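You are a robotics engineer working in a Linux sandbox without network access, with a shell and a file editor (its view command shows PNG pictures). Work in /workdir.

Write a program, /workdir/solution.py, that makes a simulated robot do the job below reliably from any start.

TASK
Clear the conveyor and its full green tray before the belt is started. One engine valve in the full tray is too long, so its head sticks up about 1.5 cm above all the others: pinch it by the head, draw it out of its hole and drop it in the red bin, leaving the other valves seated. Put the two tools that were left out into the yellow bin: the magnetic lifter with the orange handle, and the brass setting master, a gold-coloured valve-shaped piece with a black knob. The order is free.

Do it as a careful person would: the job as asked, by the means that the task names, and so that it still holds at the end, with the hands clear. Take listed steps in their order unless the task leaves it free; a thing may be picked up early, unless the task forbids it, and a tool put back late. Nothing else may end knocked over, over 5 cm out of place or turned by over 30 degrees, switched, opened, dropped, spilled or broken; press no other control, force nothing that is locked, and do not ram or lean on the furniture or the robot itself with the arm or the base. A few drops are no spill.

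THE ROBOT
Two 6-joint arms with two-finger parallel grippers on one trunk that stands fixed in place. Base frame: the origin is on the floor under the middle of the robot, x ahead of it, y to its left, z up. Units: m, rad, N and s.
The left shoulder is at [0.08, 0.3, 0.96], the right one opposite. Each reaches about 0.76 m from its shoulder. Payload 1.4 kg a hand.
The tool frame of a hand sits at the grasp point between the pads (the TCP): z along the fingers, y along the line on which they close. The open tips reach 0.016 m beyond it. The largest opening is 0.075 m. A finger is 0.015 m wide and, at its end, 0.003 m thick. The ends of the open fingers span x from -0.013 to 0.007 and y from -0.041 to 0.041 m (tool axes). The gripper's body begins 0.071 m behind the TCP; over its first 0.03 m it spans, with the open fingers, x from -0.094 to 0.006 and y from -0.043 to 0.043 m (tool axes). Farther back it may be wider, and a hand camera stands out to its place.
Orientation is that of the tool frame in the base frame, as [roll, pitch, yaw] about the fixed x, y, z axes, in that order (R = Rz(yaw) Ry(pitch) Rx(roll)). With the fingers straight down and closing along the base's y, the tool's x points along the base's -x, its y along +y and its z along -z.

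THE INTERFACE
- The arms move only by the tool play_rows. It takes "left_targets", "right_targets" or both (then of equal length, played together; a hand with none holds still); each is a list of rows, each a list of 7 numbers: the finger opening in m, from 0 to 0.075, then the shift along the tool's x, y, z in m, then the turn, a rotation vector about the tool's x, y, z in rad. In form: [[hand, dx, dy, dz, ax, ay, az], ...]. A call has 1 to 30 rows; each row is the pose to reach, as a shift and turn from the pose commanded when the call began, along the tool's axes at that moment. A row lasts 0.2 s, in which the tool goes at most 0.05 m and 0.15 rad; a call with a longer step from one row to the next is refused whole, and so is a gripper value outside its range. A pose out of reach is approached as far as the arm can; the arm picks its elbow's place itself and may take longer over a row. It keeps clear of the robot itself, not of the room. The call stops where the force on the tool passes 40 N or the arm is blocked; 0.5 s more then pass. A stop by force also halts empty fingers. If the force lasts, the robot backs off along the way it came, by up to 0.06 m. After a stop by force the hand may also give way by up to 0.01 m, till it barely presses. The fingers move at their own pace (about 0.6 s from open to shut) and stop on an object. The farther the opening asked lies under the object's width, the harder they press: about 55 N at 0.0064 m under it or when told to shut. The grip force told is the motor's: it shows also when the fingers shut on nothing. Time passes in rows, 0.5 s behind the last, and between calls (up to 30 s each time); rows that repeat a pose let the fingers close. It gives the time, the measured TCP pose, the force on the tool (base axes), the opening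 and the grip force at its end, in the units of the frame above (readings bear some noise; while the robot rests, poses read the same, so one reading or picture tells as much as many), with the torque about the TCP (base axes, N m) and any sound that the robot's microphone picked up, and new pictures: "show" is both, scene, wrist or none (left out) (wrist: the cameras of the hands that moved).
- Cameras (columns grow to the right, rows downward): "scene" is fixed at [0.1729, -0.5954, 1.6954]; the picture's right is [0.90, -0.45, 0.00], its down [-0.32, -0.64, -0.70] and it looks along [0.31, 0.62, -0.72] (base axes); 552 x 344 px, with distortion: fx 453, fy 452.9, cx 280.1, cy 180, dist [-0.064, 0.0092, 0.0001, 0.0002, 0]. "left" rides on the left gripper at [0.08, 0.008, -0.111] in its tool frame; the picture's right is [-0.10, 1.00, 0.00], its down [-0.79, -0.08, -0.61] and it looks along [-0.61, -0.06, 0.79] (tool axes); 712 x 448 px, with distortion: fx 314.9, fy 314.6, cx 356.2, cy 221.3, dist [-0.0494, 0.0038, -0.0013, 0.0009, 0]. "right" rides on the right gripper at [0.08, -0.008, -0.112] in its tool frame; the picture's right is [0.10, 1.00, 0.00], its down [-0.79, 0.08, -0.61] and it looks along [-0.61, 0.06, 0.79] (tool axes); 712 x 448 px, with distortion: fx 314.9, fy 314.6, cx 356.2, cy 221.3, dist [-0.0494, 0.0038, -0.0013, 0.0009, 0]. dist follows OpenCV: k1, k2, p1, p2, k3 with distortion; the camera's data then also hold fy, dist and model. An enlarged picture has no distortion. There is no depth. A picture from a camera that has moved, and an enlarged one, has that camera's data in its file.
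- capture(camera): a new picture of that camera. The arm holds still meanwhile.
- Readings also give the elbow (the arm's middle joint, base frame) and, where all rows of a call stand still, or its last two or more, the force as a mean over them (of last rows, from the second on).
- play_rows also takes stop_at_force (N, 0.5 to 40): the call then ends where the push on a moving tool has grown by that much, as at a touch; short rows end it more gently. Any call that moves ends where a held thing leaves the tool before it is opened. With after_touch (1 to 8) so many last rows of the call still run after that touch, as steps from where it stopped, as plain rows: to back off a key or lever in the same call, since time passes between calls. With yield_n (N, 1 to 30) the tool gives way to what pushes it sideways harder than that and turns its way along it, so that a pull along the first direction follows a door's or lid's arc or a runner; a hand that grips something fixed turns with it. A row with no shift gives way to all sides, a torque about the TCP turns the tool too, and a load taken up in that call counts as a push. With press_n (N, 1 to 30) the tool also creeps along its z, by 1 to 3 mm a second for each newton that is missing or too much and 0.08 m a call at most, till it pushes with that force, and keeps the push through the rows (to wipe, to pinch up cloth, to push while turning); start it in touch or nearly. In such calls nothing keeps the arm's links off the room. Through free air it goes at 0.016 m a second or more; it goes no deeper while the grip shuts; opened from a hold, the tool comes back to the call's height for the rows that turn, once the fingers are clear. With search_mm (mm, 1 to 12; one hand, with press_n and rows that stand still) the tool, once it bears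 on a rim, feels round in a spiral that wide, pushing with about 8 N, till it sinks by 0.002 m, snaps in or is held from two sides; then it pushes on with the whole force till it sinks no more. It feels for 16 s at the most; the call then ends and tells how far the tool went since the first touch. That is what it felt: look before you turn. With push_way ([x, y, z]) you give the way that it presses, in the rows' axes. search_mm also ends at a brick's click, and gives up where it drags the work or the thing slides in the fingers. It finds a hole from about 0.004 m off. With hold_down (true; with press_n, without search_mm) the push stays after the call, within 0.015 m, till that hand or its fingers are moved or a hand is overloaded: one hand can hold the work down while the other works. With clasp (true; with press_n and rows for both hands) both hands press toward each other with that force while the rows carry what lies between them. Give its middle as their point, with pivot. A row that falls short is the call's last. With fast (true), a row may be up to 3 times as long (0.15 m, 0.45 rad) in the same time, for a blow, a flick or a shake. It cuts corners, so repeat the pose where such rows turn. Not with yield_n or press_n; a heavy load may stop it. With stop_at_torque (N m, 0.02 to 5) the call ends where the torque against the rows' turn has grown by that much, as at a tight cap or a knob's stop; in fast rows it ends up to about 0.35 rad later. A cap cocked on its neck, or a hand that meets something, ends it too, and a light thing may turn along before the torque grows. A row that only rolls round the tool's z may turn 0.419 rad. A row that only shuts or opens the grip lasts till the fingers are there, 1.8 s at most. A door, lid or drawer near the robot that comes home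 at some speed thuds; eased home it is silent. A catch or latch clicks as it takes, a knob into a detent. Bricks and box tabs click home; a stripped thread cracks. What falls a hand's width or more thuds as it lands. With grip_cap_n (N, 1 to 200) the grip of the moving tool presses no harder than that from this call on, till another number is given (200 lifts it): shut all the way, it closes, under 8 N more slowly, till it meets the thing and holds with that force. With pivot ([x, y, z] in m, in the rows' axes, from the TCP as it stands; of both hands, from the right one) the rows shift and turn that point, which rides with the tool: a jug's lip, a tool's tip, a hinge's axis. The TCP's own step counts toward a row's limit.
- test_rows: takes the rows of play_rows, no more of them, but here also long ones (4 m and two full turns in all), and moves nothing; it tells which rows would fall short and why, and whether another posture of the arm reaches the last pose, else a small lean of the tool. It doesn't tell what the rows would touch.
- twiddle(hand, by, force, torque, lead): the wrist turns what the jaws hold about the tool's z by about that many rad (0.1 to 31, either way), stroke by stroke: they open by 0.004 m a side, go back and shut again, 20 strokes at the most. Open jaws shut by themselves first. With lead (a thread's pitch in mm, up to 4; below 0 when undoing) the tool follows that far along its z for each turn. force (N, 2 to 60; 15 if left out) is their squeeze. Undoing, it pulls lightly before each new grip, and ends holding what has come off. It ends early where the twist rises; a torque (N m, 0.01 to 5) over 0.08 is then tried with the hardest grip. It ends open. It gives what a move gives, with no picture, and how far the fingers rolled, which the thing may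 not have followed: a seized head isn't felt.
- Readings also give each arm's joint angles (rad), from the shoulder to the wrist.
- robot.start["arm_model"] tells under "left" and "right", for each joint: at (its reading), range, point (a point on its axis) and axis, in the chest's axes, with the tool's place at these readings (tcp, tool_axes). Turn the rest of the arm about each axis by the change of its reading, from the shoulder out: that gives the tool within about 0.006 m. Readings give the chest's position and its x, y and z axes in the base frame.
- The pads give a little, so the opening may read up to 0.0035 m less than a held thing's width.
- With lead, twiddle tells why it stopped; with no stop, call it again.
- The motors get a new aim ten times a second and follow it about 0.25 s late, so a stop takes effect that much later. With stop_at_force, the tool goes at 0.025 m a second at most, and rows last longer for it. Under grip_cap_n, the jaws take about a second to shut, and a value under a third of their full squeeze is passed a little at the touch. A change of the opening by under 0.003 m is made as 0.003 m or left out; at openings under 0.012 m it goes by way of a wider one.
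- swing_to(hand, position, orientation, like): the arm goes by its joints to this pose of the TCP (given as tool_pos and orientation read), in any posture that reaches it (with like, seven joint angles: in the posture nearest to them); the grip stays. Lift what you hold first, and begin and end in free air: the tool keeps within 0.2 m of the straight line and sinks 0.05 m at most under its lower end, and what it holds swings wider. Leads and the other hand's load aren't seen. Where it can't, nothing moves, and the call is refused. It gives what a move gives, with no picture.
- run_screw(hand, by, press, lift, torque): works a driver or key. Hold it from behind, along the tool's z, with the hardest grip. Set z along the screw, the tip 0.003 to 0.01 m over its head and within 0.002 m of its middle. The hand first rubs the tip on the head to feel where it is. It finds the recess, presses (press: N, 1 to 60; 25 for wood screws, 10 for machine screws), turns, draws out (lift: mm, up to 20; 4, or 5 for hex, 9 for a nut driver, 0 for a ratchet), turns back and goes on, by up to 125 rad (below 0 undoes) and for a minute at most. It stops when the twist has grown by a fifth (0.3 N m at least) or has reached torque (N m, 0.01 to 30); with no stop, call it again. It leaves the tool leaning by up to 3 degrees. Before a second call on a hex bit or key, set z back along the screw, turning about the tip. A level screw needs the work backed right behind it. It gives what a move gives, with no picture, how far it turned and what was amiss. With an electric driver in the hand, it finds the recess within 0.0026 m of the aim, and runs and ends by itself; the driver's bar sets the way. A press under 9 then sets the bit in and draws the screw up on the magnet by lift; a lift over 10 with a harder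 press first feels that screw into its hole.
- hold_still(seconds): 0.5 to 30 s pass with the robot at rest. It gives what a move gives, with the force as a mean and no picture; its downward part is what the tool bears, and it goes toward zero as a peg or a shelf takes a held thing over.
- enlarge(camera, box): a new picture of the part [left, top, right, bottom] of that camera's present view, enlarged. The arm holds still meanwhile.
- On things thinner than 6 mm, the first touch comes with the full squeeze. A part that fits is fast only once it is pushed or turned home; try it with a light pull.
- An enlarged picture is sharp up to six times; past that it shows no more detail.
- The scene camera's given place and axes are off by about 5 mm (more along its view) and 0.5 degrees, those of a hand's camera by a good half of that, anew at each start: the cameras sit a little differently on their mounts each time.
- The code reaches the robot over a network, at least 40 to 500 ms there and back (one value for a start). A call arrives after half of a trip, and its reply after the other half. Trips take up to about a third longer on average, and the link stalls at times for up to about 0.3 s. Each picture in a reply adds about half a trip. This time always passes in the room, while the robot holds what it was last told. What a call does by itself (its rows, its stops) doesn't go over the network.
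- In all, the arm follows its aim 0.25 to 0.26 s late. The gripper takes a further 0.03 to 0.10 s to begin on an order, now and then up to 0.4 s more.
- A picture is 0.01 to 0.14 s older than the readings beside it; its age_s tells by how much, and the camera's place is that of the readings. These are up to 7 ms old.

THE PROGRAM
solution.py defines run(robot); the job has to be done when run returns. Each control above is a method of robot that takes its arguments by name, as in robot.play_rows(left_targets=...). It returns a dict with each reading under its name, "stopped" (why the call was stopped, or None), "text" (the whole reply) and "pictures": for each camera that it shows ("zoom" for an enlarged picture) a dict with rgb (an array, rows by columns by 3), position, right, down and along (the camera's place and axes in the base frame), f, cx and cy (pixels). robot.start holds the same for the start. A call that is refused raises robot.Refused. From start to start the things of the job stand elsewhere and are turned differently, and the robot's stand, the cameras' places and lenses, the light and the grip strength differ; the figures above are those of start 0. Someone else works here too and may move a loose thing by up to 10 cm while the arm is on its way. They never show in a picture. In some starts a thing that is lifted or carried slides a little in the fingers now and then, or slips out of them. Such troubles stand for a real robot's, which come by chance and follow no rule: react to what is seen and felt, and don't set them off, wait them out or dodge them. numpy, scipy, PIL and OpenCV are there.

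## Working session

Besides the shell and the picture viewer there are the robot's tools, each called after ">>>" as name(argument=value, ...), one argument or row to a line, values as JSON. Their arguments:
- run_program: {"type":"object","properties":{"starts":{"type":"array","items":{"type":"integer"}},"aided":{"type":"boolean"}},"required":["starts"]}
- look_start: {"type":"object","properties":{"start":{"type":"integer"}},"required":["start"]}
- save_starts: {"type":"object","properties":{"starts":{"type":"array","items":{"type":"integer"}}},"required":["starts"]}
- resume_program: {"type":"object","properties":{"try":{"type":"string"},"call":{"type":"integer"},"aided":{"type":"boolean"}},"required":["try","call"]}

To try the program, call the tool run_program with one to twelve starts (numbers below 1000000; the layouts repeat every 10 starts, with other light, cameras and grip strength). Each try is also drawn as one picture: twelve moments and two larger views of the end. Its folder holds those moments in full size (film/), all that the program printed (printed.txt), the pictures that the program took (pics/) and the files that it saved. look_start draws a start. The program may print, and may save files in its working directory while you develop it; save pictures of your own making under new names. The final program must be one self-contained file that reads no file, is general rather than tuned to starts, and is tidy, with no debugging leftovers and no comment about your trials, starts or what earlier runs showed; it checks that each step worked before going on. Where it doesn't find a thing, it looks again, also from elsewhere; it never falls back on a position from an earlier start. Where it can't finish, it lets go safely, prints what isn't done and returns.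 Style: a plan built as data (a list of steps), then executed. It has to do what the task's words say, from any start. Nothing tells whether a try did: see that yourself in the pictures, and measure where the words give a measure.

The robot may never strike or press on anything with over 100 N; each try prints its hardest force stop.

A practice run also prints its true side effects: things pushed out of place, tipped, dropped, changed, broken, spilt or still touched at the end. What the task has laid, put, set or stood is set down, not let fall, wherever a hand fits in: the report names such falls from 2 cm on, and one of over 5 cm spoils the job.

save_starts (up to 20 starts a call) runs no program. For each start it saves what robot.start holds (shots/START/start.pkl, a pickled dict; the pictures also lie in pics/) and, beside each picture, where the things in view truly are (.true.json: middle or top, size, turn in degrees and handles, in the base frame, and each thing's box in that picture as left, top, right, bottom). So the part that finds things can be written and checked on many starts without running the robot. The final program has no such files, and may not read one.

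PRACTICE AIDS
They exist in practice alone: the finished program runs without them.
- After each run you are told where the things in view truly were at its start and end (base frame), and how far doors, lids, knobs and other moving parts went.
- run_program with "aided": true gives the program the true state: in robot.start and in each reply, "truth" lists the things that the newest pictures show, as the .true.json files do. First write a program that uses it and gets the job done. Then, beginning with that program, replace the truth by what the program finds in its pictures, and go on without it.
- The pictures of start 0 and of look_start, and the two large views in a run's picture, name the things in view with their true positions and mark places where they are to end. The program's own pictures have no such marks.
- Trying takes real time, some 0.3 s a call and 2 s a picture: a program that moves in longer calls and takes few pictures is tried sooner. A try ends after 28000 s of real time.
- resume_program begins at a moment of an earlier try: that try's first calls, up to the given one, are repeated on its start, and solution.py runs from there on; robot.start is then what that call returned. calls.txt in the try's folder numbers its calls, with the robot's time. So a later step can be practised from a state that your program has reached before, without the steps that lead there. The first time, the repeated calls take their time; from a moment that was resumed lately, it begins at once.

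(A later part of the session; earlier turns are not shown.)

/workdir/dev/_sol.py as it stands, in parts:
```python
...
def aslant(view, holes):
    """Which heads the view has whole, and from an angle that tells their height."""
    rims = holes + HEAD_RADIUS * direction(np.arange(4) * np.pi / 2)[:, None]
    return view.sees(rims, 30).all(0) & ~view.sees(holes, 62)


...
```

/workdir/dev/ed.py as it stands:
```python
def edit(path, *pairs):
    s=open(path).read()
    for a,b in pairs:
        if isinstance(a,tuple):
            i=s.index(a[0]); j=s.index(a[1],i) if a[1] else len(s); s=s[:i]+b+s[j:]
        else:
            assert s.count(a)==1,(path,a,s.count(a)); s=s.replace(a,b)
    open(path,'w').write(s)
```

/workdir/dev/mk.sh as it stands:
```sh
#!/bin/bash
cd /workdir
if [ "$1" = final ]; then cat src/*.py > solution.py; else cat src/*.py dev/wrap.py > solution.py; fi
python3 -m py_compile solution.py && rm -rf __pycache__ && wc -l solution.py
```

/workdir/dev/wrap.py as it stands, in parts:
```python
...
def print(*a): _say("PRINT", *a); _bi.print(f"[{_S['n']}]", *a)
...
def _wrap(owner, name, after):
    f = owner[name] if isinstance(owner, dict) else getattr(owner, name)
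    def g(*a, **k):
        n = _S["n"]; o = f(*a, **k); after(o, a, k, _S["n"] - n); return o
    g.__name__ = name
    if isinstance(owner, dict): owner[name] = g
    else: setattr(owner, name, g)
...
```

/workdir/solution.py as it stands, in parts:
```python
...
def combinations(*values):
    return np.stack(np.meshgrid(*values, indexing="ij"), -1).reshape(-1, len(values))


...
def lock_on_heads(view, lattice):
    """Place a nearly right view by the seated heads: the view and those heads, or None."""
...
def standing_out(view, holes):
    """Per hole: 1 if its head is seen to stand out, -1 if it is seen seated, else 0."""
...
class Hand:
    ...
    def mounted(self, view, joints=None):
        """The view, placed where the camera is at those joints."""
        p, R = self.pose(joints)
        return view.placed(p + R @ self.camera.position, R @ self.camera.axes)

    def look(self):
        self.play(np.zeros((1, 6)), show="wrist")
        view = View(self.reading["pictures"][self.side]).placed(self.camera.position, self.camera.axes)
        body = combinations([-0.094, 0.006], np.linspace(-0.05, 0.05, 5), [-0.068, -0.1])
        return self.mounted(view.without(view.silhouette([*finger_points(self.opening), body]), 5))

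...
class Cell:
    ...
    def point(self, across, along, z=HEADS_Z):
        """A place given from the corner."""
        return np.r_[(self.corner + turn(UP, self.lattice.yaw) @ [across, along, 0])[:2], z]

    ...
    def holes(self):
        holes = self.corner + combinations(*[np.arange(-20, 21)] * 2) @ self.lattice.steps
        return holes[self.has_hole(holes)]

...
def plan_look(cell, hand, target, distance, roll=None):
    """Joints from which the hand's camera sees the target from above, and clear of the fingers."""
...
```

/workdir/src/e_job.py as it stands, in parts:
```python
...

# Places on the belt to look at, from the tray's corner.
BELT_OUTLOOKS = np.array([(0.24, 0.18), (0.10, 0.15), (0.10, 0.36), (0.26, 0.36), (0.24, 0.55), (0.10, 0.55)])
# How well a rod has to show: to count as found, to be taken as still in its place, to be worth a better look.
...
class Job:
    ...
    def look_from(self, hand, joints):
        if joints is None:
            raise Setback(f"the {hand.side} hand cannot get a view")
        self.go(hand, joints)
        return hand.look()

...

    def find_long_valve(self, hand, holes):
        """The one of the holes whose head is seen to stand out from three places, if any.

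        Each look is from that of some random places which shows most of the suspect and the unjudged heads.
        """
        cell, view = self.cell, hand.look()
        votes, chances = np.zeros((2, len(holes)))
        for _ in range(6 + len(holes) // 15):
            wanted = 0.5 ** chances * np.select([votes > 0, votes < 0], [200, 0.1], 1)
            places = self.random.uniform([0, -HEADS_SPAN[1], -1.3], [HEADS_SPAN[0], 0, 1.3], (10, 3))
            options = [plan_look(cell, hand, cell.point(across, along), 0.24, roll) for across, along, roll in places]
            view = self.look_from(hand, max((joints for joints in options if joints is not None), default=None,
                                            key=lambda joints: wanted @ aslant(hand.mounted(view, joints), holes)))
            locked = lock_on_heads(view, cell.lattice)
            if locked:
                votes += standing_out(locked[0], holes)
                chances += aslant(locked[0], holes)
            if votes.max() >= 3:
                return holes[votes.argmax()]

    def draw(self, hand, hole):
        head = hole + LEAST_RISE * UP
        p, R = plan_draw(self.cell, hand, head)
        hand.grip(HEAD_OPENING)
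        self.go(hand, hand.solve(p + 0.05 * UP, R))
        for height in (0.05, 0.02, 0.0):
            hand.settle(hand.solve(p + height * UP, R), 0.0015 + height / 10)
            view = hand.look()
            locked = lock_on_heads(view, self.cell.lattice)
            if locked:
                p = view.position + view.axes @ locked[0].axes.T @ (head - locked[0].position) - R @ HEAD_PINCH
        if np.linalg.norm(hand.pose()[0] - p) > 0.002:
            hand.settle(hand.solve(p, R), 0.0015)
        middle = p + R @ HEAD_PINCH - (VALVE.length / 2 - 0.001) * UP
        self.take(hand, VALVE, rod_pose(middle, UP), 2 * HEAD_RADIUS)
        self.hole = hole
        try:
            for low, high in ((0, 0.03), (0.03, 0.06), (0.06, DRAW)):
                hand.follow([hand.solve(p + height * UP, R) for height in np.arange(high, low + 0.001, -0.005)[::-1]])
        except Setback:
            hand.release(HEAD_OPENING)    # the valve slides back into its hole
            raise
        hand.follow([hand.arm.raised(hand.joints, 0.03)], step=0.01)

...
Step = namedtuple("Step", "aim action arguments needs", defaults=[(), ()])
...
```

```bash
cd /workdir/dev; python3 - <<'E'
from ed import edit
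edit('../src/e_job.py',
("# Places on the belt to look at, from the tray's corner.\n","""# Places to look at, from the tray's corner; on the tray, each with a roll of the wrist.
TRAY_OUTLOOKS = combinations([0.0, 0.12, 0.24], [-0.04, -0.16, -0.28, -0.40], [-1.3, 0.0, 1.3])
"""),
(("    def find_long_valve","    def draw("),'''    def find_long_valve(self, hand, holes):
        """The one of the holes whose head is seen to stand out from several places, if any.

        Each look is from the place that shows most of the suspect heads, and then of the unjudged ones.
        """
        cell, view, options = self.cell, hand.look(), []
        for across, along, roll in TRAY_OUTLOOKS + self.random.uniform(-0.015, 0.015, TRAY_OUTLOOKS.shape):
            joints = plan_look(cell, hand, cell.point(across, along), 0.24, roll)
            if joints is not None:
                options.append((joints, aslant(hand.mounted(view, joints), holes)))
        votes, chances = np.zeros((2, len(holes)))
        for _ in range(min(len(options), 4 + len(holes) // 12)):
            wanted = 0.5 ** chances * np.select([votes > 0, votes < 0], [200, 0.1], 1)
            joints, shown = options.pop(np.argmax([wanted @ shown for _, shown in options]))
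            chances += shown
            locked = lock_on_heads(self.look_from(hand, joints), cell.lattice)
            if locked:
                votes += standing_out(locked[0], holes)
            if votes.max() >= 3:
                break
        return holes[votes.argmax()] if votes.max() >= 2 else None

'''))
E
cd ..; (cat src/*.py dev/wrap.py; cat <<'E'

# ======== DEV: full search with the true hole left out ========
def _probe(job, side):
    hand = job.hands[side]; holes = job.cell.holes
    true = job.cell.point(0.582 - 0.372, -0.288 + 0.124)
    keep = np.linalg.norm(holes - true, axis=1) > 0.012
    _LOG["holes"] = holes[keep]; _LOG["verdicts"] = []
    _wrap(_G, "standing_out", lambda o, a, k, n: _LOG["verdicts"].append(o))
    print("left out", (~keep).sum(), "found", job.find_long_valve(hand, holes[keep]))
    V = np.array(_LOG["verdicts"]); print("views", len(V), "never judged", (np.abs(V).sum(0) == 0).sum(), "false raised", (V > 0).sum(), "of", (V != 0).sum(), "unjudged by view", (np.abs(V).cumsum(0) == 0).sum(1))
    print("found", job.find_long_valve(hand, holes), "true", true)
PLAN = [PLAN[0], PLAN[6], Step("probe", _probe, ["right"]), PLAN[8]]
E
) > solution.py; python3 -m py_compile solution.py; rm -rf __pycache__
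```

```text
(no output)
```

>>> run_program(
  starts=[50,53,56,57],
  aided=true,
)

```text
start 50: the program ran to its end; ended at 172 s after 52 calls; force stops 0; side effects: none; picture: runs/023_start50/film.png
truly, at the start (base frame, m): long engine valve middle [0.582, -0.288, 0.881], turned -180.0 degrees; reject bin middle [0.488, 0.079, 0.835], turned -90.0 degrees; brass setting master middle [0.468, 0.218, 0.814], turned 180.0 degrees; rework bin middle [0.61, 0.09, 0.835], turned 88.0 degrees; magnetic lifter middle [0.59, 0.277, 0.814], turned 180.0 degrees; engine valve middle [0.372, -0.453, 0.882], turned 180.0 degrees; engine valve middle [0.372, -0.5, 0.882], turned -180.0 degrees; engine valve middle [0.372, -0.406, 0.882], turned 180.0 degrees; engine valve middle [0.395, -0.476, 0.882], turned 180.0 degrees; engine valve middle [0.372, -0.547, 0.882], turned 180.0 degrees; engine valve middle [0.395, -0.429, 0.882], turned -180.0 degrees; engine valve middle [0.395, -0.523, 0.882], turned -180.0 degrees; engine valve middle [0.372, -0.359, 0.882], turned -180.0 degrees; engine valve middle [0.395, -0.382, 0.882], turned -180.0 degrees; engine valve middle [0.419, -0.453, 0.882], turned 180.0 degrees; engine valve middle [0.419, -0.5, 0.882], turned 180.0 degrees
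truly, at the end (base frame, m): long engine valve middle [0.582, -0.288, 0.881], turned -180.0 degrees; reject bin middle [0.488, 0.079, 0.835], turned -90.0 degrees; brass setting master middle [0.468, 0.218, 0.814], turned 180.0 degrees; rework bin middle [0.61, 0.09, 0.835], turned 88.0 degrees; magnetic lifter middle [0.59, 0.277, 0.814], turned 180.0 degrees; engine valve middle [0.372, -0.5, 0.882], turned -180.0 degrees; engine valve middle [0.372, -0.453, 0.882], turned 180.0 degrees; engine valve middle [0.372, -0.547, 0.882], turned 180.0 degrees; engine valve middle [0.395, -0.476, 0.882], turned 180.0 degrees; engine valve middle [0.395, -0.523, 0.882], turned -180.0 degrees; engine valve middle [0.372, -0.406, 0.882], turned 180.0 degrees; engine valve middle [0.395, -0.429, 0.882], turned -180.0 degrees; engine valve middle [0.419, -0.5, 0.882], turned 180.0 degrees; engine valve middle [0.395, -0.57, 0.882], turned -180.0 degrees; engine valve middle [0.419, -0.453, 0.882], turned 180.0 degrees; engine valve middle [0.419, -0.547, 0.882], turned -180.0 degrees
[44] left out 1 found None
[44] views 17 never judged 0 false raised 0 of 669 unjudged by view [100  58  34  17   9   5   2   1   1   1   0   0   0   0   0   0   0]
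[51] found [ 0.566  -0.2828  0.929 ] true [ 0.5653 -0.2828  0.929 ]
[52] all done

start 53: the program ran to its end; ended at 185 s after 56 calls; force stops 0; side effects: none; picture: runs/023_start53/film.png
truly, at the start (base frame, m): long engine valve middle [0.582, -0.188, 0.881], turned -180.0 degrees; reject bin middle [0.488, 0.179, 0.835], turned -90.0 degrees; brass setting master middle [0.468, 0.318, 0.814], turned 180.0 degrees; rework bin middle [0.616, 0.138, 0.835], turned -92.0 degrees; magnetic lifter middle [0.59, 0.377, 0.814], turned 180.0 degrees; engine valve middle [0.372, -0.447, 0.882], turned 180.0 degrees; engine valve middle [0.372, -0.4, 0.882], turned -180.0 degrees; engine valve middle [0.395, -0.47, 0.882], turned -180.0 degrees; engine valve middle [0.395, -0.423, 0.882], turned -180.0 degrees; engine valve middle [0.372, -0.353, 0.882], turned 180.0 degrees; engine valve middle [0.395, -0.376, 0.882], turned 180.0 degrees; engine valve middle [0.419, -0.447, 0.882], turned -180.0 degrees; engine valve middle [0.419, -0.4, 0.882], turned 180.0 degrees; engine valve middle [0.442, -0.47, 0.882], turned 180.0 degrees; engine valve middle [0.395, -0.329, 0.882], turned -180.0 degrees; engine valve middle [0.442, -0.423, 0.882], turned -180.0 degrees
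truly, at the end (base frame, m): long engine valve middle [0.582, -0.188, 0.881], turned -180.0 degrees; reject bin middle [0.488, 0.179, 0.835], turned -90.0 degrees; brass setting master middle [0.468, 0.318, 0.814], turned 180.0 degrees; rework bin middle [0.616, 0.138, 0.835], turned -92.0 degrees; magnetic lifter middle [0.59, 0.377, 0.814], turned 180.0 degrees; engine valve middle [0.372, -0.447, 0.882], turned 180.0 degrees; engine valve middle [0.372, -0.4, 0.882], turned -180.0 degrees; engine valve middle [0.395, -0.47, 0.882], turned -180.0 degrees; engine valve middle [0.395, -0.423, 0.882], turned -180.0 degrees; engine valve middle [0.419, -0.447, 0.882], turned -180.0 degrees; engine valve middle [0.372, -0.353, 0.882], turned 180.0 degrees; engine valve middle [0.395, -0.376, 0.882], turned 180.0 degrees; engine valve middle [0.419, -0.4, 0.882], turned 180.0 degrees; engine valve middle [0.442, -0.47, 0.882], turned 180.0 degrees; engine valve middle [0.4, -0.576, 0.882], turned -180.0 degrees; engine valve middle [0.376, -0.6, 0.882], turned -180.0 degrees
[44] left out 1 found None
[44] views 17 never judged 0 false raised 0 of 710 unjudged by view [97 64 39 22 15 10  5  3  1  0  0  0  0  0  0  0  0]
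[55] found [ 0.5912 -0.1821  0.929 ] true [ 0.5904 -0.1822  0.929 ]
[56] all done

start 56: the program ran to its end; ended at 189 s after 53 calls; force stops 0; side effects: none; picture: runs/023_start56/film.png
truly, at the start (base frame, m): long engine valve middle [0.582, -0.238, 0.881], turned -180.0 degrees; reject bin middle [0.488, 0.129, 0.835], turned -90.0 degrees; brass setting master middle [0.468, 0.268, 0.814], turned 180.0 degrees; rework bin middle [0.608, 0.13, 0.835], turned -90.0 degrees; magnetic lifter middle [0.59, 0.327, 0.814], turned 180.0 degrees; engine valve middle [0.372, -0.45, 0.882], turned -180.0 degrees; engine valve middle [0.372, -0.497, 0.882], turned 180.0 degrees; engine valve middle [0.372, -0.403, 0.882], turned 180.0 degrees; engine valve middle [0.395, -0.473, 0.882], turned -180.0 degrees; engine valve middle [0.395, -0.426, 0.882], turned 180.0 degrees; engine valve middle [0.395, -0.52, 0.882], turned -180.0 degrees; engine valve middle [0.372, -0.356, 0.882], turned 180.0 degrees; engine valve middle [0.395, -0.379, 0.882], turned -180.0 degrees; engine valve middle [0.419, -0.45, 0.882], turned 180.0 degrees; engine valve middle [0.419, -0.497, 0.882], turned -180.0 degrees; engine valve middle [0.419, -0.403, 0.882], turned 180.0 degrees
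truly, at the end (base frame, m): long engine valve middle [0.582, -0.238, 0.881], turned -180.0 degrees; reject bin middle [0.488, 0.129, 0.835], turned -90.0 degrees; brass setting master middle [0.468, 0.268, 0.814], turned 180.0 degrees; rework bin middle [0.608, 0.13, 0.835], turned -90.0 degrees; magnetic lifter middle [0.59, 0.327, 0.814], turned 180.0 degrees; engine valve middle [0.372, -0.497, 0.882], turned 180.0 degrees; engine valve middle [0.372, -0.45, 0.882], turned -180.0 degrees; engine valve middle [0.395, -0.473, 0.882], turned -180.0 degrees; engine valve middle [0.395, -0.52, 0.882], turned -180.0 degrees; engine valve middle [0.372, -0.403, 0.882], turned 180.0 degrees; engine valve middle [0.395, -0.426, 0.882], turned 180.0 degrees; engine valve middle [0.419, -0.497, 0.882], turned -180.0 degrees; engine valve middle [0.419, -0.45, 0.882], turned 180.0 degrees; engine valve middle [0.395, -0.379, 0.882], turned -180.0 degrees; engine valve middle [0.372, -0.356, 0.882], turned 180.0 degrees; engine valve middle [0.419, -0.403, 0.882], turned 180.0 degrees
[45] left out 1 found None
[45] views 17 never judged 0 false raised 0 of 695 unjudged by view [102  61  44  27  16   3   1   0   0   0   0   0   0   0   0   0   0]
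[52] found [ 0.5941 -0.2458  0.929 ] true [ 0.5934 -0.2459  0.929 ]
[53] all done

start 57: the program ran to its end; ended at 197 s after 61 calls; force stops 0; side effects: none; picture: runs/023_start57/film.png
truly, at the start (base frame, m): long engine valve middle [0.582, -0.188, 0.881], turned -180.0 degrees; reject bin middle [0.488, 0.179, 0.835], turned -90.0 degrees; brass setting master middle [0.468, 0.318, 0.814], turned 180.0 degrees; rework bin middle [0.608, 0.18, 0.835], turned -90.0 degrees; magnetic lifter middle [0.59, 0.377, 0.814], turned 180.0 degrees; engine valve middle [0.372, -0.447, 0.882], turned 180.0 degrees; engine valve middle [0.372, -0.4, 0.882], turned -180.0 degrees; engine valve middle [0.395, -0.47, 0.882], turned -180.0 degrees; engine valve middle [0.395, -0.423, 0.882], turned -180.0 degrees; engine valve middle [0.372, -0.353, 0.882], turned 180.0 degrees; engine valve middle [0.395, -0.376, 0.882], turned 180.0 degrees; engine valve middle [0.419, -0.447, 0.882], turned -180.0 degrees; engine valve middle [0.419, -0.4, 0.882], turned 180.0 degrees; engine valve middle [0.376, -0.6, 0.882], turned -180.0 degrees; engine valve middle [0.4, -0.576, 0.882], turned -180.0 degrees; engine valve middle [0.442, -0.47, 0.882], turned 180.0 degrees
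truly, at the end (base frame, m): long engine valve middle [0.582, -0.188, 0.881], turned -180.0 degrees; reject bin middle [0.488, 0.179, 0.835], turned -90.0 degrees; brass setting master middle [0.468, 0.318, 0.814], turned 180.0 degrees; rework bin middle [0.608, 0.18, 0.835], turned -90.0 degrees; magnetic lifter middle [0.59, 0.377, 0.814], turned 180.0 degrees; engine valve middle [0.372, -0.447, 0.882], turned 180.0 degrees; engine valve middle [0.395, -0.47, 0.882], turned -180.0 degrees; engine valve middle [0.372, -0.4, 0.882], turned -180.0 degrees; engine valve middle [0.395, -0.423, 0.882], turned -180.0 degrees; engine valve middle [0.376, -0.6, 0.882], turned -180.0 degrees; engine valve middle [0.4, -0.576, 0.882], turned -180.0 degrees; engine valve middle [0.419, -0.447, 0.882], turned -180.0 degrees; engine valve middle [0.395, -0.376, 0.882], turned 180.0 degrees; engine valve middle [0.442, -0.47, 0.882], turned 180.0 degrees; engine valve middle [0.372, -0.353, 0.882], turned 180.0 degrees; engine valve middle [0.419, -0.4, 0.882], turned 180.0 degrees
[47] left out 1 found None
[47] views 17 never judged 0 false raised 0 of 705 unjudged by view [95 72 46 32 17 11  5  3  2  1  1  0  0  0  0  0  0]
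[60] found [ 0.5703 -0.1787  0.929 ] true [ 0.5695 -0.1788  0.929 ]
[61] all done
```

```bash
cd /workdir; cp -r src /tmp/src_bak8; dev/mk.sh final; awk 'length>120{print FILENAME": "FNR": "length}' src/*.py; sed -n 1,60p src/e_job.py; grep -n "def find_long_valve" -A75 src/e_job.py; grep -n "truth\|open(\|pickle\|time\." solution.py
```

```text
1532 solution.py


# ---------------------------------------------------------------- the steps

# Places to look at, from the tray's corner; on the tray, each with a roll of the wrist.
TRAY_OUTLOOKS = combinations([0.0, 0.12, 0.24], [-0.04, -0.16, -0.28, -0.40], [-1.3, 0.0, 1.3])
BELT_OUTLOOKS = np.array([(0.24, 0.18), (0.10, 0.15), (0.10, 0.36), (0.26, 0.36), (0.24, 0.55), (0.10, 0.55)])
# How well a rod has to show: to count as found, to be taken as still in its place, to be worth a better look.
CLEAR, STILL_THERE, FAINT = 0.40, 0.25, 0.15


class Job:
    def __init__(self, robot):
        self.robot = robot
        self.hands = {side: Hand(robot, side) for side in ("left", "right")}
        self.scene = View(robot.start["pictures"]["scene"])
        self.cell = None
        self.doubtful = set(BIN_COLOURS)   # bins whose place is not sure
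        self.leads = {}               # thing: where to look for it next
        self.raked = set()            # rods that the fingertips have tried to draw clear
        self.random = np.random.default_rng(0)
        self.hole = None              # the one that the long valve was drawn from

    def go(self, hand, joints):
        hand.follow(plan_route(self.cell, hand, joints))

    def look_from(self, hand, joints):
        if joints is None:
            raise Setback(f"the {hand.side} hand cannot get a view")
        self.go(hand, joints)
        return hand.look()

    def zoom(self, points):
        """An enlarged scene picture of the points."""
        pixels = np.clip(self.scene.project(points), 0, self.scene.size)
        box = [*map(int, pixels.min(0)), *map(int, pixels.max(0))]
        try:
            return View(self.robot.enlarge(camera="scene", box=box)["pictures"]["zoom"])
        except self.robot.Refused:
            return View(self.robot.capture(camera="scene")["pictures"]["scene"])

    def outlooks(self, hand, thing):
        """Views round the first lead to the thing and then all over the belt; before each, of the latest lead."""
        places = [self.cell.point(*place + self.random.uniform(-0.03, 0.03, 2)) for place in BELT_OUTLOOKS]
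        if thing in self.leads:
            places[:0] = self.leads[thing][:3] + 0.06 * direction(self.random.uniform(0, 7) + np.arange(3) * 2.1)
        for place in places:
            for target in [self.leads.pop(thing), place] if thing in self.leads else [place]:
                height = HEADS_Z if self.cell.has_hole(target) else BELT_Z + 0.02
                joints = plan_look(self.cell, hand, np.r_[target[:2], height], 0.3)
                if joints is not None:
                    yield self.look_from(hand, joints)

    def tray_views(self):
        """Views of what is green, from the scene camera and then from the hands."""
        grid = flat_grid((0.25, -0.7), (0.85, 0.4), HEADS_Z, 0.005)
        green = np.nan_to_num(self.scene.sample(self.scene.green, grid)) > 0.25
        labels = ndimage.label(ndimage.binary_opening(ndimage.binary_closing(green, iterations=4), iterations=4))[0]
        if labels.any():
            tray = grid[labels == np.bincount(labels[labels > 0]).argmax()]
303:    def find_long_valve(self, hand, holes):
304-        """The one of the holes whose head is seen to stand out from several places, if any.
305-
306-        Each look is from the place that shows most of the suspect heads, and then of the unjudged ones.
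307-        """
308-        cell, view, options = self.cell, hand.look(), []
309-        for across, along, roll in TRAY_OUTLOOKS + self.random.uniform(-0.015, 0.015, TRAY_OUTLOOKS.shape):
310-            joints = plan_look(cell, hand, cell.point(across, along), 0.24, roll)
311-            if joints is not None:
312-                options.append((joints, aslant(hand.mounted(view, joints), holes)))
313-        votes, chances = np.zeros((2, len(holes)))
314-        for _ in range(min(len(options), 4 + len(holes) // 12)):
315-            wanted = 0.5 ** chances * np.select([votes > 0, votes < 0], [200, 0.1], 1)
316-            joints, shown = options.pop(np.argmax([wanted @ shown for _, shown in options]))
317-            chances += shown
318-            locked = lock_on_heads(self.look_from(hand, joints), cell.lattice)
319-            if locked:
320-                votes += standing_out(locked[0], holes)
321-            if votes.max() >= 3:
322-                break
323-        return holes[votes.argmax()] if votes.max() >= 2 else None
324-
325-    def draw(self, hand, hole):
326-        head = hole + LEAST_RISE * UP
327-        p, R = plan_draw(self.cell, hand, head)
328-        hand.grip(HEAD_OPENING)
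329-        self.go(hand, hand.solve(p + 0.05 * UP, R))
330-        for height in (0.05, 0.02, 0.0):
331-            hand.settle(hand.solve(p + height * UP, R), 0.0015 + height / 10)
332-            view = hand.look()
333-            locked = lock_on_heads(view, self.cell.lattice)
334-            if locked:
335-                p = view.position + view.axes @ locked[0].axes.T @ (head - locked[0].position) - R @ HEAD_PINCH
336-        if np.linalg.norm(hand.pose()[0] - p) > 0.002:
337-            hand.settle(hand.solve(p, R), 0.0015)
338-        middle = p + R @ HEAD_PINCH - (VALVE.length / 2 - 0.001) * UP
339-        self.take(hand, VALVE, rod_pose(middle, UP), 2 * HEAD_RADIUS)
340-        self.hole = hole
341-        try:
342-            for low, high in ((0, 0.03), (0.03, 0.06), (0.06, DRAW)):
343-                hand.follow([hand.solve(p + height * UP, R) for height in np.arange(high, low + 0.001, -0.005)[::-1]])
344-        except Setback:
345-            hand.release(HEAD_OPENING)    # the valve slides back into its hole
346-            raise
347-        hand.follow([hand.arm.raised(hand.joints, 0.03)], step=0.01)
348-
349-    def reject(self, side, colour):
350-        hand = self.hands[side]
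351-        if not hand.load:
352-            hole = self.find_long_valve(hand, self.cell.holes if self.hole is None else self.hole[None])
353-            if hole is not None:
354-                self.draw(hand, hole)
355-            elif self.hole is None:
356-                raise Setback("no valve is seen to stand out")
357-        self.stow(side, VALVE, colour)
358-
359-    def back_off(self):
360-        """Take any hand that is down among the things straight up."""
361-        for hand in self.hands.values():
362-            lowest = hand.balls(hand.joints, hand.opening, hand.load)[0][:, 2].min()
363-            if lowest < BIN_RIM_Z + 0.02:
364-                hand.follow([hand.arm.raised(hand.joints, BIN_RIM_Z + 0.03 - lowest)], step=0.015)
365-
366-    def park(self, side):
367-        hand = self.hands[side]
368-        self.set_down(hand)
369-        self.go(hand, hand.home)
370-
371-
372-Step = namedtuple("Step", "aim action arguments needs", defaults=[(), ()])
373-PLAN = [
374-    Step("find the tray", Job.find_tray),
375-    Step("calibrate the left hand", Job.calibrate, ["left"], ["find the tray"]),
376-    Step("find the bins", Job.survey, ["left"], ["find the tray"]),
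377-    Step("put the lifter into the yellow bin", Job.stow, ["left", LIFTER, "yellow"], ["calibrate the left hand"]),
378-    Step("put the master into the yellow bin", Job.stow, ["left", MASTER, "yellow"], ["calibrate the left hand"]),
```

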